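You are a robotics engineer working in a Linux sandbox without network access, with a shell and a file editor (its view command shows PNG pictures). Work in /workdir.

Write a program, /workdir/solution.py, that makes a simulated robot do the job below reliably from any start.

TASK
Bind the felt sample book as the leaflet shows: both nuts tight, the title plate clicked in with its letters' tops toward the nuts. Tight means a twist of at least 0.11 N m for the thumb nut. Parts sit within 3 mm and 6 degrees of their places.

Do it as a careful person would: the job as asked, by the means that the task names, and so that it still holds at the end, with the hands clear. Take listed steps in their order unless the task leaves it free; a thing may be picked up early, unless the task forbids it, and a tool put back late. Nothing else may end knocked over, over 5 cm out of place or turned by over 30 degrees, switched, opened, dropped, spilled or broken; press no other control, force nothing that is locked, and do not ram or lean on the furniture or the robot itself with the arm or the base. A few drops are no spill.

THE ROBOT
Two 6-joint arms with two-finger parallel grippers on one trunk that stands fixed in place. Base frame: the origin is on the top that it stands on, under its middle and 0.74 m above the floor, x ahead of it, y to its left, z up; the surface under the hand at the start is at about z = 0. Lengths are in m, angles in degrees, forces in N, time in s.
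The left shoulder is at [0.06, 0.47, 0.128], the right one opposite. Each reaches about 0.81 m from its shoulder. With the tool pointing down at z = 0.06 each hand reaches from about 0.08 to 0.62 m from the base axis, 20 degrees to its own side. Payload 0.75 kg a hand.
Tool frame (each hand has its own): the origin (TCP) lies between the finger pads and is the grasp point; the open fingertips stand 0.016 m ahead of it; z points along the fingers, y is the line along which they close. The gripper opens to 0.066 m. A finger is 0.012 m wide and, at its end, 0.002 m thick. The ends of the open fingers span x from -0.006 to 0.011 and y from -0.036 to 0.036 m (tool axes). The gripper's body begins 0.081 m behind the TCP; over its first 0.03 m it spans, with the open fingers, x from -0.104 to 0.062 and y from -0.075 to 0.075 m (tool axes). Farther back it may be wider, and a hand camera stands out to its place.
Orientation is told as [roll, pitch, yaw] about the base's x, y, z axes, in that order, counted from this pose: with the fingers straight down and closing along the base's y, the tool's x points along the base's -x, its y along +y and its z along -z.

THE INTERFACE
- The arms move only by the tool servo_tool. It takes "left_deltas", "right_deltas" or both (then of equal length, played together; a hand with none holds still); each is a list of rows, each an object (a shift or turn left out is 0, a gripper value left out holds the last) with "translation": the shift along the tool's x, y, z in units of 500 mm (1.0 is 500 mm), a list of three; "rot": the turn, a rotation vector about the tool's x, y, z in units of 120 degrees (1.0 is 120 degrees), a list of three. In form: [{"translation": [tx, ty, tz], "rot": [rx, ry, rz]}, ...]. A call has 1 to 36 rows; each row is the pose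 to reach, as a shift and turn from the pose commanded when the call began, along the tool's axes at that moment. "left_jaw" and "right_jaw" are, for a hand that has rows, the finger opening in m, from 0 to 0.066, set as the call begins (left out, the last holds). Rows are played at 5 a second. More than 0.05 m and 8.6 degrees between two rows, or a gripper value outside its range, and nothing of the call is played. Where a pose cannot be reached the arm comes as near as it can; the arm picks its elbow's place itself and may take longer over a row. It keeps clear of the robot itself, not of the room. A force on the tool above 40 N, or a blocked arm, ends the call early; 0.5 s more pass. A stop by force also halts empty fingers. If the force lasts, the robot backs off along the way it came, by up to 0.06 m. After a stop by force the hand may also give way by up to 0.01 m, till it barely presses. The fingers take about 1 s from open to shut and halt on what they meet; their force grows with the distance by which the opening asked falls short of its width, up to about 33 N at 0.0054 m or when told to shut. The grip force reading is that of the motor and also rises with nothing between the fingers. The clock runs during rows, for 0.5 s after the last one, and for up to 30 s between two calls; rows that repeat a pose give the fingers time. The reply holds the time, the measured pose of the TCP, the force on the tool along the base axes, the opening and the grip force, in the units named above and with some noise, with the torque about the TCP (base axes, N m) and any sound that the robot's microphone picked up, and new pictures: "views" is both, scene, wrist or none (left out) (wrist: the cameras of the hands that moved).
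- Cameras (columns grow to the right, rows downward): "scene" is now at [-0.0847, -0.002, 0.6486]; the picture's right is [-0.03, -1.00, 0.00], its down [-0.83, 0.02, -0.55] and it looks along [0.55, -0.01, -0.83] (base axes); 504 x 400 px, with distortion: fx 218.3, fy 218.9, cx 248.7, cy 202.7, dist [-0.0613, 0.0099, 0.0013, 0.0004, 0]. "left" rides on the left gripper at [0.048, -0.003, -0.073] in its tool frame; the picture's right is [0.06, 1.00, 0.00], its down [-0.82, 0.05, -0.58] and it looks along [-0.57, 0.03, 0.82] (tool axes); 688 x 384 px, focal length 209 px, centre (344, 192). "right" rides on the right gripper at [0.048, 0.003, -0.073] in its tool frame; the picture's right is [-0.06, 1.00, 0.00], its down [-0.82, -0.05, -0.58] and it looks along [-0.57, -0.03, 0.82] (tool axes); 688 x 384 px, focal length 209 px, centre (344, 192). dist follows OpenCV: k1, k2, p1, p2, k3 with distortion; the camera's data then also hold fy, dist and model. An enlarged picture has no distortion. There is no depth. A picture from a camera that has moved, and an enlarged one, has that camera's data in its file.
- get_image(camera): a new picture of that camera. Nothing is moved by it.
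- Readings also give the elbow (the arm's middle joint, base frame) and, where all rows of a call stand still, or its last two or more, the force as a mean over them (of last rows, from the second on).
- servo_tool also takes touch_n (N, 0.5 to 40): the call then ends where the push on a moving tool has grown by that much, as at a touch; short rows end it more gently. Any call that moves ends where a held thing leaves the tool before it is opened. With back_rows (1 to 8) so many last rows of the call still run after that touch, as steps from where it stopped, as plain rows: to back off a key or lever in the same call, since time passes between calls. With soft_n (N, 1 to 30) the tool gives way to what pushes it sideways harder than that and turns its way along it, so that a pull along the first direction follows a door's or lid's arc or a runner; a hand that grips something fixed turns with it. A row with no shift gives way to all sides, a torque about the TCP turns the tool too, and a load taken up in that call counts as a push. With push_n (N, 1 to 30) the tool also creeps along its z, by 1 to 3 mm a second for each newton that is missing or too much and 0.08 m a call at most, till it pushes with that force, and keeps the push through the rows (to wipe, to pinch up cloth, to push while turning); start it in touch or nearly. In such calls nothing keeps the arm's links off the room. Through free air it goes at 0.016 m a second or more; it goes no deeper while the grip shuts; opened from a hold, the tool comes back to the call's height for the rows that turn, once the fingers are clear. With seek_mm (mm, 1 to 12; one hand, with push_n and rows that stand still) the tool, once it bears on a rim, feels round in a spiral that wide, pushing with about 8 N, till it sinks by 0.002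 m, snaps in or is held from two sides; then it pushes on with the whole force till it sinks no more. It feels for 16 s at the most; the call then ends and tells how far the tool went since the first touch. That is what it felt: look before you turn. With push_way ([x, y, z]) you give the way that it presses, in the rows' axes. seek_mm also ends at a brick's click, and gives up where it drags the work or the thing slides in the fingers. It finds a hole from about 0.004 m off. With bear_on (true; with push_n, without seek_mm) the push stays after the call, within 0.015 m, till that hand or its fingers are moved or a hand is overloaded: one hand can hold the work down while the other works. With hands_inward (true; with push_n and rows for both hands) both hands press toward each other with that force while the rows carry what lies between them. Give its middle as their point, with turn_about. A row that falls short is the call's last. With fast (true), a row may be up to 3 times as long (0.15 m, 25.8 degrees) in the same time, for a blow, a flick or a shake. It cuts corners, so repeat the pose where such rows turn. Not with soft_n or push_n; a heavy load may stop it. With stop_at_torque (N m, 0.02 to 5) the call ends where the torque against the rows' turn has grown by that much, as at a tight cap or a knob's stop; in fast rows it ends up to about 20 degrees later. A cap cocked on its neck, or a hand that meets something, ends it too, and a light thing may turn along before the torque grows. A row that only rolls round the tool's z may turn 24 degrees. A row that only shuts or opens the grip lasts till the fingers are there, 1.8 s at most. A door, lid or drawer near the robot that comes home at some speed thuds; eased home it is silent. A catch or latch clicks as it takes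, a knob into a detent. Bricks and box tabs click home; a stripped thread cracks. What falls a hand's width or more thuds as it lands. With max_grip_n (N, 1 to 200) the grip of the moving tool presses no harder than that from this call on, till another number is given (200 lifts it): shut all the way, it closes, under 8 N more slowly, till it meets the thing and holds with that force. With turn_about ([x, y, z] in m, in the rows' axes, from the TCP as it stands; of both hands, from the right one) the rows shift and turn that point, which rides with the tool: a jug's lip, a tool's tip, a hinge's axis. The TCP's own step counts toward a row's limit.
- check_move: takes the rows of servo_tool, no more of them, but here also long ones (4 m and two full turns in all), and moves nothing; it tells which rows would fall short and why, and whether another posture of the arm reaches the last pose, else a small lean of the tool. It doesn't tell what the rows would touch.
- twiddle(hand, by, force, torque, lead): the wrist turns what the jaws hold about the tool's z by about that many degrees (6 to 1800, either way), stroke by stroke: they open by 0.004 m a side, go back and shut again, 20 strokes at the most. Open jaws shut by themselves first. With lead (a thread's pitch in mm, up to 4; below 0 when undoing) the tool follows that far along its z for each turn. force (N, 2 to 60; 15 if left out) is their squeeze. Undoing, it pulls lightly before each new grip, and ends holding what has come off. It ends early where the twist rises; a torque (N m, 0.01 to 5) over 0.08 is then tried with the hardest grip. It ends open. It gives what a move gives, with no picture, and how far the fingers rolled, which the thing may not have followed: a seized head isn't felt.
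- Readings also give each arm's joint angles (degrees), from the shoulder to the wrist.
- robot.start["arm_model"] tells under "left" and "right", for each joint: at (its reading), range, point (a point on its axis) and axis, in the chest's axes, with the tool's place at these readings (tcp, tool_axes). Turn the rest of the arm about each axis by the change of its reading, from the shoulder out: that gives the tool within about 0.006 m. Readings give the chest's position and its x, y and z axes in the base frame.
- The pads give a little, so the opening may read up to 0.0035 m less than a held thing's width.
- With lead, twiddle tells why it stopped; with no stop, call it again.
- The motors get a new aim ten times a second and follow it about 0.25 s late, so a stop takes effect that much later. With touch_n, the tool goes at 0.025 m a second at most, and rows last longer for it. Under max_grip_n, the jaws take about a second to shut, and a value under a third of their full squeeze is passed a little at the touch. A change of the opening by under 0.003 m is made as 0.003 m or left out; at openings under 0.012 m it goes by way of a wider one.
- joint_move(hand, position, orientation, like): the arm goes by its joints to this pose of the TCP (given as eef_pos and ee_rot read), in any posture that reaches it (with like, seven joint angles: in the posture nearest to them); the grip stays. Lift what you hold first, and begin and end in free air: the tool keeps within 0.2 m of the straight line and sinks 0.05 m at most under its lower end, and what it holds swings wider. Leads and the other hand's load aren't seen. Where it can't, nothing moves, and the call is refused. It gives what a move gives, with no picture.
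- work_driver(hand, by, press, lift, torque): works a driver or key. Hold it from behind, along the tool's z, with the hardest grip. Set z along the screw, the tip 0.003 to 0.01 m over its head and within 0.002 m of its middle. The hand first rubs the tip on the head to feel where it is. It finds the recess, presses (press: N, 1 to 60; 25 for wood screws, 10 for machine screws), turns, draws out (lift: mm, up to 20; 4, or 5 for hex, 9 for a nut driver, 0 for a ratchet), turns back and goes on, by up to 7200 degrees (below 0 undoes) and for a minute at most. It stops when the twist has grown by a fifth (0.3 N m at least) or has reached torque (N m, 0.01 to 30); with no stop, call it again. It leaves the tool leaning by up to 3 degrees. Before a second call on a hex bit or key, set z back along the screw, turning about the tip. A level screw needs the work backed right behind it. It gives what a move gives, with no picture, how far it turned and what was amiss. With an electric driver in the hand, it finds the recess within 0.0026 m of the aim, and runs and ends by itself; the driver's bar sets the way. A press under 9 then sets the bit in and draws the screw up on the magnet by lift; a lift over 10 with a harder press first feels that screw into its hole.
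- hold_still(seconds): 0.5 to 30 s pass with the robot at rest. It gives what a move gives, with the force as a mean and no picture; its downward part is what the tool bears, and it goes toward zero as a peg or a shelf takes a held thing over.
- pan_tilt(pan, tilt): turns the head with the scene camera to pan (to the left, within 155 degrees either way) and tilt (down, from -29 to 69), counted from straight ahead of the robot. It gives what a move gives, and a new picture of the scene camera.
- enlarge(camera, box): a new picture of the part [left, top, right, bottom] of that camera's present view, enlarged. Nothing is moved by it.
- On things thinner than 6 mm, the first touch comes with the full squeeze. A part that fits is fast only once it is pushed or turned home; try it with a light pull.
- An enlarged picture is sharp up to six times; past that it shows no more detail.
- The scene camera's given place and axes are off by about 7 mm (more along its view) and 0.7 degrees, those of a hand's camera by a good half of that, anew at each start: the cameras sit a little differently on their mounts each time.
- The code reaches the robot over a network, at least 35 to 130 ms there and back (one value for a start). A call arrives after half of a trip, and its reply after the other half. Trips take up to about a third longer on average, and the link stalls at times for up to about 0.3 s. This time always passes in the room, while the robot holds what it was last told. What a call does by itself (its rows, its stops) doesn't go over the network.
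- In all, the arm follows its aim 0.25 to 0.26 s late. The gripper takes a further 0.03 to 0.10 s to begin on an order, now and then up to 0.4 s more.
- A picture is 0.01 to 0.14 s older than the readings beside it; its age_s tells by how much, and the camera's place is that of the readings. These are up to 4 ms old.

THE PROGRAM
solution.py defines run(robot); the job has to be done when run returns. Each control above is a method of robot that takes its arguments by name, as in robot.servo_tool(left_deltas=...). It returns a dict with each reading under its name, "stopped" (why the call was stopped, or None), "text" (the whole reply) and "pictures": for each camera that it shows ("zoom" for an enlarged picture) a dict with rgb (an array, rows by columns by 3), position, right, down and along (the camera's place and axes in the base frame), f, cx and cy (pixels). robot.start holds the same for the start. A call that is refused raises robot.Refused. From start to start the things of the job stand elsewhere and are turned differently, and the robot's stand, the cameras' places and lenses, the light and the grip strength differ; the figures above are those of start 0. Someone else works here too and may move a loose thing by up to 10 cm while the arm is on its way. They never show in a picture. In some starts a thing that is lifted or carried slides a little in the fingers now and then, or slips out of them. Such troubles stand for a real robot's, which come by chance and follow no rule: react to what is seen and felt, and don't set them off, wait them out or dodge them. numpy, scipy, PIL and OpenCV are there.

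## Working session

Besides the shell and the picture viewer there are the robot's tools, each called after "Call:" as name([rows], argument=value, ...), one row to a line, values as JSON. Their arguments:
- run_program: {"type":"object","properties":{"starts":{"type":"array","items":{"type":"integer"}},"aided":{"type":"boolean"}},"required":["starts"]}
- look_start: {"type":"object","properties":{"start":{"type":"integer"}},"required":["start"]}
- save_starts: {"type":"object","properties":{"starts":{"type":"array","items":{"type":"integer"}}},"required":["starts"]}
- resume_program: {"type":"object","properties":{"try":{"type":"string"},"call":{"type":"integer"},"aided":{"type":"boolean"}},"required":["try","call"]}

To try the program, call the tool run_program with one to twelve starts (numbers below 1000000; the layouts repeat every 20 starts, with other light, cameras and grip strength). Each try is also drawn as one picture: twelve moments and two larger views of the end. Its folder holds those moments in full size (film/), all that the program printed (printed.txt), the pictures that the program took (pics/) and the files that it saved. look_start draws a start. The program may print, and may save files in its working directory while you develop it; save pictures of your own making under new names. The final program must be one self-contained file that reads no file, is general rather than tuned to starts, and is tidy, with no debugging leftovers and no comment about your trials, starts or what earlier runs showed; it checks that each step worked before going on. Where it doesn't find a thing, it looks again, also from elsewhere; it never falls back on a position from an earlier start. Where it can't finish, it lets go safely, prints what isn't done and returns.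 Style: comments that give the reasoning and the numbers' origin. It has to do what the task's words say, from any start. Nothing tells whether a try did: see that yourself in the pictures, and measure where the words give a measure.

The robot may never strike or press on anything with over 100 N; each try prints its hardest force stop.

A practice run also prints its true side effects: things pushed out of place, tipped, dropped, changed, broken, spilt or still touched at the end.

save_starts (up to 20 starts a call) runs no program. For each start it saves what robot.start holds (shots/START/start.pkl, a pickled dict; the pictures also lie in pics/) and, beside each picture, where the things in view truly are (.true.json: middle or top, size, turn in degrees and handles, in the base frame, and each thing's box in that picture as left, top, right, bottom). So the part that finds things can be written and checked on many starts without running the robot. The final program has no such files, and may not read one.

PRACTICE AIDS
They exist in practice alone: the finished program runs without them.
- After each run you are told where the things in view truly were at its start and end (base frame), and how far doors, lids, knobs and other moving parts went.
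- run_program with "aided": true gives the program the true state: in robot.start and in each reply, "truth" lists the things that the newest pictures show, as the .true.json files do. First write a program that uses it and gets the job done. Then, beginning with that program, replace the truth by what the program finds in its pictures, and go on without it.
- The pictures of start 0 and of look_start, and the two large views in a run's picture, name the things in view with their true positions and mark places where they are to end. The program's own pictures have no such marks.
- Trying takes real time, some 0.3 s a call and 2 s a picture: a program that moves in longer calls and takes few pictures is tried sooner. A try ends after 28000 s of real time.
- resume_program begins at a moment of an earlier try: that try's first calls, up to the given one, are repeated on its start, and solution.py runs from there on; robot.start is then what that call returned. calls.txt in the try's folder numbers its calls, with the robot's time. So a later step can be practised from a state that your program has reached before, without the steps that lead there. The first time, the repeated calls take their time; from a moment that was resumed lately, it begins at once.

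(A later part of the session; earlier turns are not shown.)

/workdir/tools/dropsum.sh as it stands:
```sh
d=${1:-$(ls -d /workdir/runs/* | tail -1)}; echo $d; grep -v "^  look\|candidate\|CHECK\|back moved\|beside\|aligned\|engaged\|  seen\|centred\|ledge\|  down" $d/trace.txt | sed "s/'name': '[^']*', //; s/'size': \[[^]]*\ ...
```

Call:
resume_program(try="068_start234", call=802, aided=true)

```text
start 234: the program ran to its end; ended at 2411 s after 607 calls; force stops 0; side effects: none; picture: runs/070_start234/film.png
truly, at the start (base frame, m): green sample leaf middle [0.275, 0.114, 0.022], turned -90.0 degrees; spacer strip middle [0.275, 0.275, 0.022], turned -90.0 degrees; blue sample leaf middle [0.455, -0.236, 0.022], turned -90.0 degrees; spacer strip middle [0.365, 0.275, 0.022], turned -90.0 degrees; red sample leaf middle [0.455, 0.114, 0.022], turned -90.0 degrees; spacer strip middle [0.455, 0.275, 0.022], turned -90.0 degrees; yellow sample leaf middle [0.275, -0.236, 0.022], turned -90.0 degrees; spacer strip middle [0.275, -0.395, 0.022], turned -90.0 degrees; pink sample leaf middle [0.365, 0.114, 0.022], turned -90.0 degrees; spacer strip middle [0.365, -0.395, 0.022], turned -90.0 degrees; front cover middle [0.365, -0.231, 0.023], turned -90.0 degrees; thumb nut middle [0.406, -0.14, 0.019], turned -26.0 degrees; title plate middle [0.465, -0.06, 0.023], turned -90.0 degrees; back cover middle [0.305, -0.06, 0.033], turned -90.0 degrees; sample book kit board middle [0.365, -0.06, 0.01], turned -90.0 degrees; leaflet middle [0.619, -0.029, 0.133], turned -90.0 degrees
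truly, at the end (base frame, m): green sample leaf middle [0.305, -0.061, 0.019], turned -90.0 degrees; spacer strip middle [0.325, -0.06, 0.02], turned -90.0 degrees; blue sample leaf middle [0.306, -0.06, 0.024], turned -90.0 degrees; spacer strip middle [0.324, -0.058, 0.025], turned -90.0 degrees; red sample leaf middle [0.306, -0.06, 0.029], turned -90.0 degrees; spacer strip middle [0.324, -0.058, 0.03], turned -90.0 degrees; yellow sample leaf middle [0.307, -0.06, 0.034], turned -90.0 degrees; spacer strip middle [0.323, -0.059, 0.035], turned -90.0 degrees; pink sample leaf middle [0.306, -0.061, 0.039], turned -90.0 degrees; spacer strip middle [0.324, -0.06, 0.04], turned -90.0 degrees; front cover middle [0.275, -0.228, 0.021], turned 90.0 degrees; thumb nut middle [0.406, -0.14, 0.019], turned -26.0 degrees; thumb nut middle [0.448, -0.005, 0.019], turned -163.0 degrees; title plate middle [0.465, -0.06, 0.023], turned -90.0 degrees; back cover middle [0.306, -0.059, 0.033], turned -90.0 degrees; sample book kit board middle [0.365, -0.06, 0.01], turned -90.0 degrees
front cover: it lay badly and has been moved
DROP front cover [-31.53   9.24  17.73]
front cover: it lay badly and has been moved
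front cover: it lay badly and has been moved
DROP front cover [-38.28 -13.38  15.75]
front cover: the fingers missed it
front cover: it lay badly and has been moved
front cover: it lay badly and has been moved
DROP front cover [-36.69 -13.64  10.73]
front cover: it lay badly and has been moved
front cover: it lay badly and has been moved
DROP front cover [-29.01   4.57  13.52]
front cover: it lay badly and has been moved
front cover: it lay badly and has been moved
DROP front cover [-36.35  14.23  23.47]
front cover: it lay badly and has been moved
front cover: it lay badly and has been moved
front cover: it lay badly and has been moved
front cover: stopped in row 18 (right hand): the held thing left the tool; the commanded pose is now the measured one
front cover: stopped in row 10 (right hand): the held thing left the tool; the commanded pose is now the measured one
front cover: it lay badly and has been moved
front cover: it is not where it was
front cover: it is not where it was
front cover: it does not go on
front cover: it is not where it was
front cover: it is not where it was
front cover: it is not where it was
front cover: it is not where it was
front cover: it is not where it was
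front cover: it is not where it was
front cover: it is not where it was
Traceback (most recent call last):
  File "solution.py", line 1978, in run
    _run(_Logged(robot))
    ~~~~^^^^^^^^^^^^^^^^
  File "solution.py", line 2064, in _run
    _drop_loop(b, b.kit.cover, 5, 5, xs=(-42, -29))
    ~~~~~~~~~~^^^^^^^^^^^^^^^^^^^^^^^^^^^^^^^^^^^^^
  File "solution.py", line 2053, in _drop_loop
    print("== finish"); b.persist(b.add_page, p)
                        ~~~~~~~~~^^^^^^^^^^^^^^^
  File "solution.py", line 1894, in persist
    raise Setback(f"the {part.name} " + ("is nowhere to be seen" if part.T is None else "does not go in place"))
<run_path>.Setback: the front cover does not go in place

real 852 cpu 304
```

```bash
cd /workdir && tools/dropsum.sh | grep -v "lay badly\|SNAP before" | tail -170
```

```text
/workdir/runs/070_start234
== round 0
  ways (144, 2) [267.95 -74.91  15.12]
  shoved front cover 0 0 [262.82 -74.88  17.89] [232.85 -74.9   16.55] [224.82 -74.89  15.56] [ 3.27 -0.96 -0.32] [3.0, 1.1, 0.2]
  SNAP shoved 0.0 [230.67 -71.21  34.95] [-1.  0. -0.] [{'centre': [0.226, -0.065, 0.015], 'yaw': -93.0, 'tilt': 0, 'foot_top_z': [0.012, 0.017]}]
  ways (166, 0) [240.87 -74.44  11.87]
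  shut 0.0508 [ -11.58    4.74    1.96 1000.  ]
DROP front cover [-31.53   9.24  17.73]
== round 1
  ways (158, 48) [283.36 -57.16  45.06]
  shoved front cover 0 0 [277.8  -57.16  43.33] [251.8  -57.39  14.26] [224.8  -57.06  14.26] [ 0.69 -0.65  1.62] [-1.1, -1.7, 0.2]
  SNAP shoved 0.0 [225.5  -54.11  36.7 ] [-1. -0. -0.] [{'centre': [0.246, -0.043, 0.016], 'yaw': -89.0, 'tilt': 4, 'foot_top_z': [0.012, 0.02]}]
  ways (175, 0) [261.24 -51.02  13.22]
  shoved front cover 0 0 [256.15 -51.06  16.16] [236.15 -51.21  15.99] [228.15 -51.26  15.58] [ 6.19 -2.34 -0.17] [2.3, 1.8, 1.4]
  SNAP shoved 0.0 [237.1  -49.07  34.93] [-1.    0.   -0.01] [{'centre': [0.23, -0.043, 0.015], 'yaw': -90.0, 'tilt': 0, 'foot_top_z': [0.012, 0.017]}]
  ways (168, 0) [244.43 -51.52  11.99]
  shut 0.0508 [ -12.76    2.51   -0.45 1000.  ]
DROP front cover [-38.28 -13.38  15.75]
== round 2
  ways (144, 36) [275.9  -79.5   38.67]
  lay out 36.47460681340141 right [ 0.01 -0.59 -0.8 ] [ 0.  0. -1.] [ 290. -239.   22.]
  shut 0.0 [ -21.24  -42.21    2.74 1000.  ]
  SNAP shut 0.0 [ 257.59 -122.15   27.84] [-0.82 -0.03 -0.58] [{'centre': [0.262, -0.071, 0.029], 'yaw': -88.0, 'tilt': 36, 'foot_top_z': [0.012, 0.046]}]
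front cover: the fingers missed it
  ways (136, 36) [275.15 -78.76  38.22]
  shoved front cover 0 0 [269.66 -79.04  37.01] [237.97 -80.08  14.3 ] [216.68 -80.74  14.3 ] [ 7.67 -0.49  3.5 ] [3.1, 0.6, 1.9]
  SNAP shoved 0.0 [227.34 -77.36  37.91] [-1.   -0.03 -0.01] [{'centre': [0.248, -0.074, 0.016], 'yaw': -91.0, 'tilt': 4, 'foot_top_z': [0.012, 0.02]}]
  ways (170, 0) [262.63 -82.51  13.23]
  shoved front cover 0 0 [257.54 -82.56  16.23] [237.55 -82.07  16.07] [229.55 -81.87  15.71] [ 2.36 -2.33 -0.29] [-0.2, -2.1, -0.5]
  SNAP shoved 0.0 [234.14 -81.33  35.82] [-1.    0.03 -0.  ] [{'centre': [0.23, -0.074, 0.015], 'yaw': -93.0, 'tilt': 0, 'foot_top_z': [0.012, 0.017]}]
  ways (169, 0) [244.95 -83.12  11.97]
  shut 0.0508 [ -13.76    3.96    1.93 1000.  ]
DROP front cover [-36.69 -13.64  10.73]
== round 3
  ways (140, 41) [279.13 -77.81  41.78]
  shoved front cover 0 0 [273.4  -77.8   40.71] [244.21 -78.08  14.84] [220.4  -77.59  14.61] [ 6.81 -1.61  1.21] [2.5, 2.0, 1.6]
  SNAP shoved 0.0 [228.35 -76.03  36.43] [-1.    0.01 -0.01] [{'centre': [0.247, -0.066, 0.016], 'yaw': -91.0, 'tilt': 4, 'foot_top_z': [0.012, 0.02]}]
  ways (153, 0) [262.57 -74.84  13.21]
  shoved front cover 0 0 [257.33 -74.62  16.09] [237.34 -74.16  15.91] [229.34 -73.97  15.49] [ 5.57 -3.2   0.31] [0.8, -1.5, -1.8]
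  SNAP shoved 0.0 [236.47 -74.3   35.4 ] [-1.    0.04 -0.  ] [{'centre': [0.23, -0.067, 0.015], 'yaw': -92.0, 'tilt': 0, 'foot_top_z': [0.012, 0.017]}]
  ways (170, 0) [245.07 -75.76  11.95]
  shut 0.0511 [ -12.56  -11.15    1.65 1000.  ]
DROP front cover [-29.01   4.57  13.52]
== round 4
  ways (150, 44) [282.07 -59.89  43.25]
  shoved front cover 0 0 [276.41 -59.9   41.88] [248.6  -60.24  14.53] [223.41 -59.92  14.53] [-0.26  1.05  2.22] [-1.2, -2.0, -0.4]
  SNAP shoved 0.0 [224.32 -53.71  37.66] [-1. -0. -0.] [{'centre': [0.243, -0.043, 0.015], 'yaw': -85.0, 'tilt': 0, 'foot_top_z': [0.012, 0.017]}]
  ways (160, 0) [258.61 -49.97  12.66]
  shoved front cover 28 0 [269.46 -49.12  12.69] [246.53 -50.96  12.69] [ 7.95 -0.93  1.94] [2.2, -0.4, 1.2]
  SNAP shoved 0.0 [255.99 -46.06  32.48] [-0.88 -0.06 -0.47] [{'centre': [0.228, -0.046, 0.015], 'yaw': -87.0, 'tilt': 0, 'foot_top_z': [0.012, 0.017]}]
  ways (163, 0) [242.87 -52.96  12.64]
  shut 0.051 [ -12.33    2.51   -0.08 1000.  ]
DROP front cover [-36.35  14.23  23.47]
== finish
  ways (145, 41) [280.16 -52.98  41.73]
  shoved front cover 0 0 [274.43 -53.01  40.64] [245.33 -53.39  14.68] [221.43 -53.11  14.64] [ 7.84 -0.47  3.77] [0.7, -4.0, 1.7]
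  SNAP shoved 0.0 [231.57 -47.15  39.12] [-1.    0.01 -0.01] [{'centre': [0.252, -0.042, 0.016], 'yaw': -90.0, 'tilt': 4, 'foot_top_z': [0.012, 0.021]}]
  ways (169, 0) [266.67 -49.73  14.9 ]
  shoved front cover 0 0 [261.82 -49.83  17.47] [241.82 -49.83  17.24] [233.82 -49.82  16.72] [ 5.09 -2.92 -0.79] [0.3, 0.0, -0.2]
  SNAP shoved 0.0 [240.36 -48.11  36.14] [-1.    0.01 -0.  ] [{'centre': [0.235, -0.043, 0.015], 'yaw': -90.0, 'tilt': 0, 'foot_top_z': [0.012, 0.017]}]
  ways (171, 0) [250.55 -51.08  12.12]
  shoved front cover 0 0 [261.67 -51.18  13.33] [238.67 -51.21  13.33] [ 6.49 -2.81 -0.26] [1.1, -1.6, 1.8]
  SNAP shoved 0.0 [247.38 -48.98  32.96] [-1.    0.01 -0.  ] [{'centre': [0.219, -0.043, 0.012], 'yaw': -91.0, 'tilt': 21, 'foot_top_z': [0.0, 0.025]}]
  ways (148, 23) [233.34 -51.95  18.31]
  lay out 21.76721847080892 right [-0.   -0.19 -0.98] [ 0.    0.19 -0.98] [ 290. -239.   29.]
  shut 0.0502 [ -18.03    5.86   -2.92 1000.  ]
  SNAP shut 0.0502 [217.87 -46.06   8.01] [-0.98  0.01 -0.2 ] [{'centre': [0.22, -0.043, 0.013], 'yaw': -91.0, 'tilt': 22, 'foot_top_z': [0.0, 0.025]}]
  STOPPED 616 servo_tool stopped in row 18 (right hand): the held thing left the tool; the commanded pose is now the measured one
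front cover: stopped in row 18 (right hand): the held thing left the tool; the commanded pose is now the measured one
  ways (171, 0) [ 286.81 -226.45   19.98]
  shut 0.0508 [ -17.65    3.73    2.2  1000.  ]
  STOPPED 632 servo_tool stopped in row 10 (right hand): the held thing left the tool; the commanded pose is now the measured one
front cover: stopped in row 10 (right hand): the held thing left the tool; the commanded pose is now the measured one
  ways (49, 0) [ 217.99 -107.74   13.05]
  lay out 0.06591347288111393 right [ 0. -0. -1.] [ 0.  0. -1.] [ 290. -239.   22.]
  shut 0.0512 [ -18.38   47.44   -1.1  1000.  ]
  SNAP shut 0.0512 [ 236.21 -155.65   12.26] [ 1.   -0.01 -0.  ] [{'centre': [0.239, -0.108, 0.015], 'yaw': -90.0, 'tilt': 180, 'foot_top_z': [0.012, 0.017]}]
  SNAP after 0.0592 [ 273.32 -187.12   66.78] [-1.    0.   -0.01] [{'centre': [0.275, -0.229, 0.021], 'yaw': 91.0, 'tilt': 180, 'foot_top_z': [0.018, 0.023]}]
  ways (48, 0) [ 290.22 -237.23   19.84]
front cover: it is not where it was
  ways (40, 0) [ 290.18 -237.14   19.84]
front cover: it is not where it was
  ways (41, 0) [ 254.15 -229.66   19.85]
  shut 0.0508 [ -18.04    2.76    2.61 1000.  ]
front cover: it does not go on
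  SNAP after 0.0588 [ 272.14 -228.08   65.9 ] [1.   0.01 0.  ] [{'centre': [0.275, -0.228, 0.021], 'yaw': 90.0, 'tilt': 180, 'foot_top_z': [0.018, 0.023]}]
  ways (40, 0) [ 290.48 -235.83   19.86]
front cover: it is not where it was
  ways (39, 0) [ 290.48 -235.82   19.89]
  ways (93, 0) [ 290.14 -235.19   19.67]
front cover: it is not where it was
  ways (49, 0) [ 290.48 -235.81   19.88]
front cover: it is not where it was
  ways (48, 0) [ 290.51 -235.79   19.87]
front cover: it is not where it was
  ways (41, 0) [ 254.43 -228.17   19.88]
front cover: it is not where it was
  ways (37, 0) [ 254.38 -228.1    19.9 ]
  ways (79, 0) [ 290.23 -235.22   19.5 ]
front cover: it is not where it was
  ways (47, 0) [ 290.47 -235.87   19.84]
front cover: it is not where it was
Traceback (most recent call last):
  File "solution.py", line 1978, in run
    _run(_Logged(robot))
    ~~~~^^^^^^^^^^^^^^^^
  File "solution.py", line 2064, in _run
    _drop_loop(b, b.kit.cover, 5, 5, xs=(-42, -29))
    ~~~~~~~~~~^^^^^^^^^^^^^^^^^^^^^^^^^^^^^^^^^^^^^
  File "solution.py", line 2053, in _drop_loop
    print("== finish"); b.persist(b.add_page, p)
                        ~~~~~~~~~^^^^^^^^^^^^^^^
  File "solution.py", line 1894, in persist
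    raise Setback(f"the {part.name} " + ("is nowhere to be seen" if part.T is None else "does not go in place"))
<run_path>.Setback: the front cover does not go in place

real 852 cpu 304
```

```bash
cd /workdir && ls && wc -l src/*.py && cat build.sh
```

```text
__pycache__
build.sh
pics
runs
shots
solution.py
src
start0
tools
   571 src/a_vision.py
   218 src/b_kit.py
   284 src/c_arm.py
   844 src/d_job.py
  1917 total
#!/bin/bash
cd /workdir
if [ "$1" = final ]; then
  cat src/a_vision.py src/b_kit.py src/c_arm.py src/d_job.py | grep -v '#D$' > solution.py
else
  cat src/a_vision.py src/b_kit.py src/c_arm.py src/d_job.py tools/tail.py $1 > solution.py
fi
python -m py_compile solution.py
```

```bash
cd /workdir && cat src/d_job.py
```

```text
# ---------------------------------------------------------------- the job

WIDE_OPEN = 0.066
CRUISE = 0.075  # the posts' tips stand 0.054 m high
PAD = np.array([3.8, 0, 0]) * MM  # the middle of a finger's end lies a little off the wrist's axis
IN_GRIP = spread_of([2.5, 0.7, 1.2], [1.5, 3.5, 1])  # tool axes: flat pads leave sliding and pivoting
END_RADIUS = 6.5 * MM  # from the middle of a finger's end to its corners, with some room
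SPINS = [turn(UP * angle * DEG) for angle in sorted(range(-180, 180, 15), key=abs)]
LEDGE = 10 * MM  # the posts' threaded ends are this long, and thinner than the rest
PITCH, LEAD_IN = 0.9 * MM, 4.5 * MM  # as seen; a nut sinks this far onto a post before it bites
STROKE = 135 * DEG  # either way; after three quarters of a turn the pads centre the nut the other way too
TIGHT = 0.17  # N m beyond the wrist's friction: the 0.11 asked, and three times the reading's noise
SURE = 40  # edges met less edges missed, of the 60 (a nut) to 200 (a leaf) that a close picture holds
TIPS_BOX = [258, 108, 430, 204]  # the part of a hand camera's picture that holds the finger ends


def find_board(view):
    """Slide and turn the pattern of the coloured parts over the table until the hues agree.

    Gives the board's pose and the agreement, 1 at best. The felts lie 0.024 m high.
    """
    pixel = 4 * MM
    table = from_above(np.array([0.35, 0, 0.024]), pixel, 400)
    pixels = view.project(table.on_level(all_pixels(table), 0.024))
    hues = tones(sample(view.smooth(1), pixels))[..., 1:]
    hues = (hues - np.median(hues[view.holds(pixels)], axis=0)) * view.holds(pixels)[..., None]
    model = from_above(np.array([0, 0, 0.024]), pixel, 220)
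    pattern = np.nan_to_num(tones(render(model, Kit(np.eye(4)).things(), all_pixels(model))[0]))[..., 1:]
    pattern = (pattern - pattern.mean((0, 1))).astype(np.float32)
    found = []
    for yaw in np.arange(-90, 90, 1.5):
        turned = cv2.warpAffine(pattern, cv2.getRotationMatrix2D(tuple(model.centre), yaw, 1), tuple(model.size))
        _, score, _, corner = cv2.minMaxLoc(cv2.matchTemplate(hues.astype(np.float32), turned, cv2.TM_CCORR))
        found.append((score / np.sum(pattern ** 2), yaw, corner))
    score, yaw, corner = max(found)
    return level_pose(table.on_level(corner + model.centre, 0.024) * [1, 1, 0], yaw * DEG), score


def pointing(across, lean):
    """Tool axes for fingers that close along `across`, leaning so that the camera's side goes down."""
    return np.column_stack([np.cross(across, -UP), across, -UP]) @ turn([0, -lean, 0])


def crosswise(side, lean=0):
    """The same for fingers that close along x, with the camera toward +y (side 1) or -y (side -1)."""
    return pointing(np.array([side, 0.0, 0]), lean * DEG)


def spiral(k):
    """The k-th offset of a search that spreads evenly from its middle, by the golden angle."""
    return turn(UP * k * 137.5 * DEG)[0] * np.sqrt(k)


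def gape(part):
    """The opening for a part: 7 mm of room a side."""
    return min(WIDE_OPEN, part.width + 0.014)


class Binder:
    """The job's steps. One arm works at a time, and the other waits parked."""

    def __init__(self, robot):
        self.robot = robot
        self.arms = [Arm(robot, "left"), Arm(robot, "right")]
        self.kit = self.working = None
        self.book_checked = False

    def park(self, arm):
        """Over the bare table beside the trunk, out of the other arm's way and the head's view."""
        rest = pose(crosswise(arm.sign), (0.14, arm.sign * 0.28, 0.15))
        now = arm.tool()
        arm.move(raised(now, max(0, CRUISE - now[2, 3])), rest, pace=35 * MM)
        self.working = None

    def find_fingers(self, arm):
        """The camera's seat is only roughly known: find the finger ends in its view, against the bare table."""
        behind = Thing("table", [box((-300, 300), (-300, 300), (100, 110), TABLE, edges=False)], np.eye(4))
        near_edge = apply(self.kit.board.T, self.kit.board.solids[1].corners)[:, 0].min()
        for before, y in ((0.07, 0.26), (0.09, 0.22), (0.11, 0.18)):
            spot = (near_edge - before, arm.sign * y, 0.08)
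            arm.move(pose(crosswise(arm.sign), spot), jaw=0.038)
            view = View(arm.ask(self.robot.enlarge, camera=arm.side, box=TIPS_BOX)["pictures"]["zoom"], arm.eye)
            fingers = Thing("fingers", finger_solids(arm.opening), np.eye(4), spread_of(3, 0.25))
            ends = outline(view, fingers, 12)[0]
            fingers.T = pose(at=dark_shift(view, ends[ends[:, 2] > -0.012], 0.02))  # by their last 12 mm
            edges, _ = fit(view, [fingers, behind], [fingers], [(4, 4), (2, 4), (1, 4), (1, 3)])
            print("fingers", edges.met.mean(), (inverse(fingers.T) @ arm.eye)[:3, 3] / MM)  #D
            if edges.met.mean() > 0.75:
                arm.eye = inverse(fingers.T) @ arm.eye
                return
        raise Setback(f"the {arm.side} camera does not show its fingers")

    def surroundings(self, arm):
        return self.kit.things() + [Thing("fingers", finger_solids(arm.opening), arm.tool(), rides=CAMERA)]

    def look(self, arm, around=None):
        """Take a picture with a hand's camera and correct the arm and the things by it.

        The view's `found` lists the things whose edges are where they are now believed to be.
        """
        picture = arm.picture(around)
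        slopes, before = arm.camera_doubt()
        view, things, held = View(picture, arm.camera()), self.surroundings(arm), arm.held
        if held:
            held.T, held.spread = arm.tool() @ arm.grip, turned_spread(IN_GRIP, arm.tool()[:3, :3])
        free = [t for t in things if t.spread is not None and view.holds(view.project(t.corners())).any()]
        marks = [self.kit.board] + [t for t in free if t is not held]
        # The landmarks lie about 0.15 m from the camera.
        blur = view.f * np.sqrt(np.linalg.eigvalsh(before[:3, :3] / 0.15 ** 2 + before[3:, 3:])[-1])
        if coarse_levels(blur):
            fit(view, things, [], coarse_levels(blur), before, marks)
        for thing in free:  # first the camera, then each doubtful thing alone, then all together
            if coarse_levels(view.blur(thing)):
                fit(view, things, [thing], coarse_levels(view.blur(thing)))
        edges, after = fit(view, things, free, [(1, 4), (1, 2)], before, marks)
        arm.learn(slopes, before, view.T, after[:6, :6])
        if held:
            arm.grip = inverse(arm.tool()) @ arm.camera() @ inverse(view.T) @ held.T
        self.note(arm, view, things, edges, blur)  #D
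        view.things, view.found = things, []
        for k, thing in enumerate(free, 1):
            if edges.bear_out(things.index(thing), thing.T, 0.35 if thing is held else 0.55):  # the hand shades it
                view.found.append(thing)
                thing.spread = at_least(after[6 * k:6 * k + 6, 6 * k:6 * k + 6], RESTING)
        return view

    def is_clear(self, tool, part=None, shut=False):
        """Whether a hand at this pose is clear of everything but the part it is after."""
        openings = (0, 0) if shut else (part.width, gape(part)) if part else (0, WIDE_OPEN)
        hand = Thing("hand", hand_solids(*openings), tool)
        others = [thing for thing in self.kit.things() if part is None or part not in (thing, thing.rides)]
        return all(clearance(hand, thing) > 0 for thing in others)

    def can_be(self, arm, tool, part=None):
        return arm.reaches(tool) and self.is_clear(tool, part)

    def hover(self, spot, height, back=0.0, swing=0.0):
        """Bring the nearer hand's camera to face a spot from above, or slantwise from `back` before it."""
        arm = min(self.arms, key=lambda arm: np.linalg.norm(spot - arm.points[0]))
        across = turn(UP * swing) @ unit(np.cross(UP, spot - arm.points[0]))
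        for lean in range(0, 50, 10):
            rot = pointing(across, lean * DEG)
            tool = pose(rot, spot - height * rot[:, 2] - back * np.cross(across, UP))
            if self.can_be(arm, tool):
                self.travel(arm, tool, jaw=WIDE_OPEN)
                return arm
        return None

    def travel(self, arm, goal, jaw=None):
        """Up, across above the posts, and down to the goal, with the other arm parked."""
        if self.working not in (None, arm):
            self.park(self.working)
        self.working = arm
        if jaw is not None and arm.tool()[2, 3] < CRUISE - 0.015:  # fingers must not move beside a post
            arm.move(raised(arm.tool(), CRUISE - arm.tool()[2, 3]))
        now = arm.tool()
        arm.move(*[raised(T, CRUISE - T[2, 3]) for T in (now, goal) if T[2, 3] < CRUISE], goal, jaw=jaw)

    def find(self, part):
        """Look for a lost part: where it was last known, then over the whole board, nearest first."""
        grid = product((-110, 0, 110), range(-300, 301, 100))  # the views overlap, so the fingers hide nothing for good
        spots = apply(self.kit.board.T, [(x * MM, y * MM, RAIL_TOP) for x, y in grid])
        near, tried = np.r_[part.last[:2], RAIL_TOP], []
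        for spot in [near, *sorted(spots, key=lambda spot: np.linalg.norm(spot - near))]:
            arm = self.hover(spot, 0.12)
            if arm:
                for place, _ in likely_places(self.look(arm), self.surroundings(arm), part, spot, self.kit.within):
                    print("  candidate", place / MM)  #D
                    if all(np.linalg.norm(place - other) > 0.02 for other in tried):
                        tried.append(place)
                        if self.recognise(part, place):
                            return True
        return False

    def recognise(self, part, place):
        """Look closely at a likely place, and from the side too, until one way of lying is left."""
        ways, around = [], place + 2 * (part.shape() - part.middle)
        for back, swing in ((0, 0), (0.13, 0), (0.13, 50), (0.13, -50)):
            arm = self.hover(place, 0.06, back, swing * DEG)
            if arm is None:
                continue
            view, others = self.look(arm, around), self.surroundings(arm)
            ways = weigh(view, others, part, ways)
            if not ways or ways[0][0] < SURE:
                places = likely_places(view, others, part, place, self.kit.within)
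                if not places:
                    return False
                ways = ways_to_lie(view, others, part, *places[0])
                if part.seat is not None and np.linalg.norm((self.kit.back.T[:3, 3] - place)[:2]) < 0.08:
                    ways.append((10, self.kit.back.T @ part.seat, part.play))  # it may have fallen into its seat
                ways = weigh(view, others, part, ways)
            print("  ways", [(int(w), int(np.arccos(T[2, 2]) / DEG)) for w, T, _ in ways[:8]], ways[0][1][:3, 3] / MM)  #D
            if ways[0][0] >= SURE and all(T[:3, 2] @ ways[0][1][:3, 2] > np.cos(15 * DEG) for _, T, _ in ways):
                break
        if ways and ways[0][0] >= SURE:
            _, part.T, part.spread = ways[0]
        return part.T is not None

    def find_kit(self):
        """The head looks for the board as it stands, then past the parked arms, then to either side."""
        for pan in (None, 0, 25, -25):
            reply = self.robot.start if pan is None else self.robot.pan_tilt(pan=pan, tilt=56)
            picture = reply["pictures"]["scene"]
            board, agreement = find_board(View(picture, camera_pose(picture)))
            print("board", board[:3, 3], turn_vector(board[:3, :3]) / DEG, agreement)  #D
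            if agreement > 0.4:  # the head's small pictures wash out a third of the hues
                return Kit(board)
        raise Setback("the board is nowhere to be seen")

    def prepare(self):
        """Find the kit, and let each arm learn its errors from two pictures of it."""
        for arm in self.arms:
            self.park(arm)
            arm.resync()
        self.kit = self.find_kit()
        for arm in self.arms:
            self.find_fingers(arm)
            for y, z in ((200, 170), (110, 110)):
                arm.move(self.kit.board.T @ pose(crosswise(arm.sign), np.array([-30, arm.sign * y, z]) * MM))
                self.look(arm)
            self.park(arm)
        for nut in self.kit.nuts:  # they are sought now, so that no finger comes down on one
            with suppress(Setback):
                self.find(nut)

    # ------------------------------------------------------------ taking and leaving

    def by_nearness(self, T):
        return sorted(self.arms, key=lambda arm: np.linalg.norm(T[:3, 3] - arm.points[0]))

    def flat_grips(self, part):
        """Arms and tool poses (the part's axes) that close on a flat part's long edges, handiest first.

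        The wrist leans toward its own shoulder, which lengthens the reach. A part on rails
        is gripped past its underside, one on a bare surface with the finger ends down on that.
        """
        for bite in (part.bite, min(part.bite, -0.2 * MM)):
            for along in (0, 14, -14):
                for lean in (12, 20, 28, 36, -12) if bite == part.bite else (0, 12, 24, 36, -12):
                    for arm in self.by_nearness(part.T):
                        for side in (arm.sign, -arm.sign):
                            rot = crosswise(side, lean)
                            depth = bite - END_RADIUS * abs(np.sin(lean * DEG))
                            yield arm, pose(rot, part.middle + [0, along * MM, -depth] - rot @ PAD)

    def rough_grips(self, part):
        """Grips that only serve to move a flat part that leans or is hemmed in.

        The hand may slope less than the part does. Its lower finger comes down beside the
        lower edge as far as there is room, and follows the ground from there as it closes.
        """
        slope = np.arctan2(part.T[2, 0], part.T[2, 2])
        for share, along, lean in product((0.5, 0.15, 1), (0, 20, -20, 45, -45), (0, 15, 30)):
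            skew = turn([0, slope * (1 - share), 0])
            edge = np.array([-np.sign(slope) * part.width / 2, 0, 0])
            at = part.middle + [0, along * MM, 0] + skew[:, 2] * (edge @ skew[:, 2] + END_RADIUS * np.sin(lean * DEG))
            for arm, side in product(self.by_nearness(part.T), (1, -1)):
                rot = skew @ crosswise(side * arm.sign, lean)
                if arm.reaches(part.T @ pose(rot, at)):
                    for height in np.arange(0.5, 1.6 + 7 * abs(np.sin(slope)), 1) * MM:
                        yield arm, pose(rot, at - rot @ PAD + height * part.T[2, :3])

    def nut_grips(self, nut, leans):
        """Arms and tool poses (the nut's axes) that close on its head, about square to its axis.

        The finger ends go 3.5 mm past its middle. Where the ground is in the way they stay
        higher, and take it with the pads' lower side.
        """
        middle, axis = apply(nut.T, nut.middle), nut.T[:3, 2]
        upright = abs(axis[2]) > np.cos(10 * DEG)
        for height, lean, arm, spin in product((0, 1.5, 3, 4.5), leans, self.by_nearness(nut.T), SPINS):
< truncated lines 274-558 >
...ittle aside.

        It is let go 2.5 mm above its seat, where the fingers are clear of the felt under it.
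        """
        def below(depth, centred=LEDGE):
            return arm.arched(self.kit.back.T @ pose(at=aside - centred * UP) @ tips, centred - depth)

        def sinks(goal, enough):
            for _ in range(2):
                if -self.offset(arm, tips)[2] < enough:
                    arm.nudge(goal, arm.grip, straight, touching=True)
                    show("ledge" if enough == past else "down")  #D
            return -self.offset(arm, tips)[2] >= past

        def show(what):  #D
            print("  ", what, self.offset(arm, tips) / leeway_of(1, 1), arm.reply[f"{arm.side}_force"])  #D
#D
        seat = POST_TOP - page.seat[2, 3]
        past, straight = min(LEDGE + 0.002, seat - 0.0007), leeway_of([0.4, 0.4, 2], [2, 3, 0.3])
        for k in range(10):
            aside = 0.25 * MM * spiral(k)  # this close, the pictures may be half a millimetre off
            arm.settle(below(0.006), arm.grip, leeway_of([0.6, 0.6, 2.5], [1.2, 2, 0.45]), tries=8, touching=True)
            show("centred")  #D
            if sinks(below(min(0.015, seat + 0.001)), past):
                end = below(seat - 0.0025, centred=seat - 0.0025)
                if -self.offset(arm, tips)[2] < seat - 0.007:
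                    arm.move(end @ inverse(arm.grip), pace=4 * MM, touching=True)
                if sinks(end, seat - 0.005):
                    return
            arm.nudge(below(0.006), arm.grip, straight, touching=True)
            self.look_at_held(arm)
        raise Setback("it catches on the posts")

    # ------------------------------------------------------------ the nuts

    def spun(self, arm, tool):
        """The turns that give a tool pose every heading, first the one with the wrist toward its shoulder."""
        handy = unit(np.cross(UP, tool[:3, 3] - arm.points[0]))
        facing = turn(UP * (np.arctan2(*handy[1::-1]) - np.arctan2(*tool[1::-1, 1])))
        return [spin @ facing for spin in SPINS]

    def turn_up(self, nut):
        """Turn a tipped nut upward as far as the hand may lean, and set it down in the open.

        That is 80 degrees at best: an upturned nut then falls on its side, and from there upright.
        """
        def tilt_left(grip, lean):
            rot = crosswise(1, lean) @ grip[:3, :3].T
            return round(np.arccos(np.clip(rot[2, 2], -1, 1)) / (10 * DEG)), rot

        leans = (0, 20, -20, 33, 43, -37)  # farther, and the hand's body would touch the board
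        plans = [(*tilt_left(grip, lean), arm, grip) for arm, grip in self.nut_grips(nut, leans) for lean in leans]
        for _, rot, arm, grip in sorted(plans, key=lambda plan: plan[0]):
            # By now the leaves are gone, and the board is bare between their rails.
            spot = apply(self.kit.board.T, [-0.02, arm.sign * 0.175, BOARD_TOP - (nut.shape() @ rot[2]).min() + 1 * MM])
            goals = [pose(spin @ rot, spot) for spin in self.spun(arm, pose(rot, spot) @ grip)]
            plan = self.choose(nut, [(arm, grip)], lambda arm, grip: goals)
            if plan:
                self.pick(arm, nut, grip)
                self.put_down(arm, plan[2] @ inverse(arm.grip))
                raise Setback("it lay tipped and has been turned")
        raise Setback("no grip reaches it")

    def add_nut(self, nut):
        if not self.kit.seated(nut):
            self.start_nut(nut)
        self.check_seat(nut)
        self.checkpoint("nut on")  #D
        self.tighten(nut)

    def start_nut(self, nut):
        """Stand a nut on the nearer free post."""
        if nut.T[2, 2] < np.cos(15 * DEG):
            self.turn_up(nut)
        taken = [np.sign(other.seat[1, 3]) for other in self.kit.nuts if other.rides is self.kit.back]
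        tip = min((np.array([x * MM, y * MM, POST_TOP]) for x, y, _ in HOLES if np.sign(y) not in taken),
                  key=lambda tip: np.linalg.norm(apply(self.kit.back.T, tip) - nut.T[:3, 3]))

        def goals(arm, grip):
            at = apply(self.kit.back.T, tip)
            return [pose(spin, at) for spin in self.spun(arm, pose(at=at) @ grip)]

        plan = self.choose(nut, self.nut_grips(nut, (0, 15, 28, 40)), goals)
        if plan is None:
            raise Setback("no grip reaches it")
        arm, grip, goal = plan
        entry = inverse(self.kit.back.T) @ goal
        nut.seat = raised(entry, -LEAD_IN)
        self.pick(arm, nut, grip)
        aside = -0.012 * unit(np.cross(UP, (entry @ grip)[:3, 1]))
        # A nut that has missed stands on the post's tip, so any depth that a picture can tell is enough.
        self.engage(arm, entry, aside, leeway_of([0.4, 0.4, 1.2], [1, 1, 10]), under=-0.0007)
        self.release(arm, rise=0.02)

    def tighten(self, nut):
        """Run a nut down in strokes of the last joint alone, so that the hand stays over the post.

        It counts as tight when two new grips have each met the twist TIGHT within 55 degrees,
        which the pads' give and the wrist's lag take up.
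        """
        def around(aside=0):
            # The finger ends go just past the head, but stay above the plate's frame, which they sweep over.
            post = apply(self.kit.back.T @ nut.seat, 0.0035 * UP) + aside
            post[2] = max(post[2], self.kit.cover.corners()[:, 2].max() + 0.0035)
            upright = pose(pointing(unit(np.cross(UP, post - arm.points[0])), 0), post)
            return np.r_[arm.solve(upright, arm.easy)[:5], STROKE]

        def look():
            self.kit.disturb()
            view = self.look(arm)
            if nut not in view.found and presence(view, view.things, nut) < 0.6:
                raise Setback("it is not on its post")
            nut.seat[2, 3] = (inverse(self.kit.back.T) @ nut.T)[2, 3]
            return view

        def check_book():
            """Only the nest keeps the book from turning with the nut. From so close, its far end is hard to judge."""
            if not ((self.kit.cover in look().found or self.book_shows(arm, JOLTED)) and self.kit.nested(3 * MM)):
                raise Setback("the book has left its nest")

        arm, friction, snug, proofs = self.by_nearness(nut.T)[0], [], False, 0
        self.travel(arm, raised(arm.tool(around()), 0.022), jaw=0.03)
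        look()
        for k in range(6):  # an idle stroke shows the wrist's friction, and its axis in the pictures
            arm.roll(-STROKE / 3)
            friction.append(arm.twist())
            if k % 2:
                self.look(arm)
        print("   friction", np.array(friction), arm.errors[MOUNT] / leeway_of(1, 1))  #D
        arm.roll(2 * STROKE)
        check_book()
        arm.move(arm.tool(around()), pace=8 * MM)
        for _ in range(45):  # the thread is ten strokes long; the rest allows for empty ones, to centre the hand
            # Rolling shakes the other joints out of their friction, so the command is mended after it.
            # A snug nut could slip off the pads' edge, so it is then taken nearer to their middle.
            goal = around(-0.5 * snug * arm.tool()[:3, :3] @ PAD)
            miss = gap(arm.tool(goal), arm.tool())[:3]
            aim = np.r_[(arm.aim + 0.7 * (goal - arm.q))[:5], STROKE]
            if np.linalg.norm(miss[:2]) > 2 * MM or not -3 * MM < miss[2] < 1.7 * MM:
                arm.play([aim])
                arm.roll(-STROKE)
                print("   dry", miss / MM)  #D
            else:
                arm.play([aim], jaw=0)
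                if arm.opening < nut.width - 4 * MM:
                    raise Setback("the fingers missed it")
                twists, step, start, steady = [0.0], 8 * DEG, arm.tool(), True
                arm.aim = aim + arm.bend(4)  # bearing down keeps the light book in its nest
                while arm.aim[5] > -STROKE and twists[-1] < TIGHT and steady:
                    arm.roll(-step)
                    twists.append(arm.twist() - np.mean(friction))
                    step = (8 if max(twists[-3:]) > 0.07 else 33) * DEG  # small steps near the end spare the thread
                    # A hand that strays by 2.5 mm would drag the book.
                    steady = np.all(np.abs(gap(arm.tool(), start)[:3] + 1.5 * MM * UP) < 2.5 * MM)
                snug = twists[-1] >= TIGHT or snug and arm.aim[5] > STROKE - 55 * DEG
                # A hand that binds against the post can feign a rising twist, but not at once in a new grip.
                proofs += twists[-1] >= TIGHT and arm.aim[5] > STROKE - 55 * DEG and arm.opening > nut.width - 4 * MM
                print(f"   stroke nut {(nut.seat[2, 3] - POST_TOP) / MM:.1f} miss", miss / MM, "went", gap(arm.tool(), start)[:3] / MM, arm.opening, np.array(twists[1:]))  #D
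                arm.play([np.r_[aim[:5], arm.aim[5]]])
                arm.hold(1, jaw=0.026)
                nut.seat[2, 3] -= PITCH * (STROKE - arm.q[5]) / (2 * np.pi)
                if proofs == 2:
                    arm.move(raised(arm.tool(), 0.03), pace=8 * MM)
                    look()
                    return
            arm.roll(STROKE - arm.aim[5])
            check_book()
        raise Setback("it does not get tight")

    # ------------------------------------------------------------ the title plate

    def read_letters(self, plate):
        """Set the plate's x toward its letters' tops, which hold a sixth more ink than their feet (F, T, R)."""
        arm = self.hover(plate.T[:3, 3], 0.05)
        view = arm and self.look(arm, plate.corners())
        if not view or plate not in view.found:
            raise Setback("it is not where it was")
        face = np.array([[(x, y, 5.3) for y in np.arange(-26, 26, 0.25)] for x in np.arange(-8, 8.1, 0.25)]) * MM
        light = sample(view.rgb, view.project(apply(plate.T, face))).mean(-1)
        ink = np.mean(1 - light / light.max(0), axis=1)
        ink = ink[ink >= (ink.max() + ink.min()) / 2]
        print("  ink", ink.mean(), ink[-8:].mean() / ink[:8].mean())  #D
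        if ink.mean() < 0.2:  # the letters cover 0.4 of their band
            raise Setback("it lies face down")
        if ink[-8:].mean() < ink[:8].mean():
            plate.T = plate.T @ pose(turn(UP * np.pi))

    def add_plate(self, plate):
        """Lay the plate in its frame, its letters' tops toward the nuts (the back cover's x), and click it in."""
        if self.kit.seated(plate) and self.snapped():
            return self.check_seat(plate)
        self.read_letters(plate)
        rim = raised(plate.seat, 0.002)
        arm = self.take(plate, rim)
        grip = inverse(arm.grip)
        for k in range(4):
            if k:  # it rests on the frame's rim, near enough to its seat to be taken up there
                plate.T = raised(plate.T, 0.001)
                self.close_on(arm, plate, grip)
            # It goes only 1 mm into its frame unpressed, too little to see: the click will tell.
            self.engage(arm, rim, 0.012 * UP, leeway_of([0.45, 0.45, 1.2], [1, 1.5, 0.6]), sink=-0.0015, under=0.0035)
            self.release(arm, rise=0.025)
            self.check_seat(plate)
            self.click_in(arm, plate)
            self.check_seat(plate)
            if self.snapped():
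                return
            print("  no click")  #D
        plate.rides = None
        raise Setback("it does not click")

    def snapped(self):
        """The plate's catch is the only thing here that snaps."""
        return any("snap" in arm.heard for arm in self.arms)

    def click_in(self, arm, plate):
        """Press on the plate's middle with the fingers shut, harder and harder until it snaps."""
        rot = plate.T[:3, :3] @ crosswise(arm.sign)
        tool = pose(rot, apply(plate.T, [0, 0, 0.0065]) - rot @ PAD)  # its face, while it stands 1 mm proud
        arm.move(raised(tool, 0.02), jaw=0)
        arm.move(raised(tool, 0.004), pace=6 * MM)
        arm.settle(raised(tool, 0.002), np.eye(4), leeway_of([1.2, 1.2, 1], 2))
        arm.nudge(raised(tool, -0.002), np.eye(4), leeway_of([1.2, 1.2, 1], 2), touching=True)
        for force in range(6, 24, 4):
            if not self.snapped():
                arm.press(force)
                print("  press", force, gap(arm.tool(), tool) / leeway_of(1, 1), arm.reply[f"{arm.side}_force"], arm.reply.get("heard"))  #D
        arm.press(0)
        arm.move(raised(tool, 0.025), pace=8 * MM, touching=True)
        arm.hold(2, jaw=gape(plate))

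    # ------------------------------------------------------------ the whole

    def withdraw(self):
        """After a setback: lay down what is still held, open, and rise."""
        arm = self.working
        if arm is None:
            return
        arm.hold(2)  # fingers that have lost their load shut meanwhile
        if arm.held and arm.opening > arm.held.width - 4 * MM:
            return self.put_down(arm, arm.taken_from)
        if arm.held:
            arm.held.T, arm.held.rides, arm.held = arm.tool() @ arm.grip, None, None
        arm.hold(2, jaw=min(WIDE_OPEN, arm.opening + 0.009))
        arm.move(raised(arm.tool(), 0.03), pace=8 * MM)

    def persist(self, step, part):
        """After each setback the part is sought anew, as it may have slipped or been moved, and the book is checked."""
        self.book_checked = False
        for setbacks in range(16):
            try:
                if setbacks:
                    self.withdraw()
                    if part.rides is not self.kit.back:
                        part.lose()
                found = part.T is not None or self.find(part)
                if setbacks or not found or not self.kit.nested():
                    self.nest_book()
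                if not (found or self.find(part)):  # a stray book may have hidden it
                    break
                return step(part)
            except Setback as setback:
                print(f"{part.name}: {setback}")
        raise Setback(f"the {part.name} " + ("is nowhere to be seen" if part.T is None else "does not go in place"))


def run(robot):
    """Put the parts in place in the leaflet's order, and leave the hands open and clear of the book."""
    binder, left = Binder(robot), []
    try:
        binder.prepare()
        kit = binder.kit
        left = [(binder.add_page, page) for page in kit.pages] + [(binder.add_nut, nut) for nut in kit.nuts]
        left.append((binder.add_plate, kit.plate))
        while left:
            print("==", left[0][1].name)  #D
            binder.persist(*left[0])
            binder.checkpoint(left[0][1].name)  #D
            left.pop(0)
        print("The book is bound.")
    except Setback as setback:
        print(f"Stopped: {setback}. Not done:", ", ".join(part.name for _, part in left) or "the whole book")
        with suppress(Setback):
            binder.withdraw()
    if binder.working:
        with suppress(Setback):
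            binder.park(binder.working)
```

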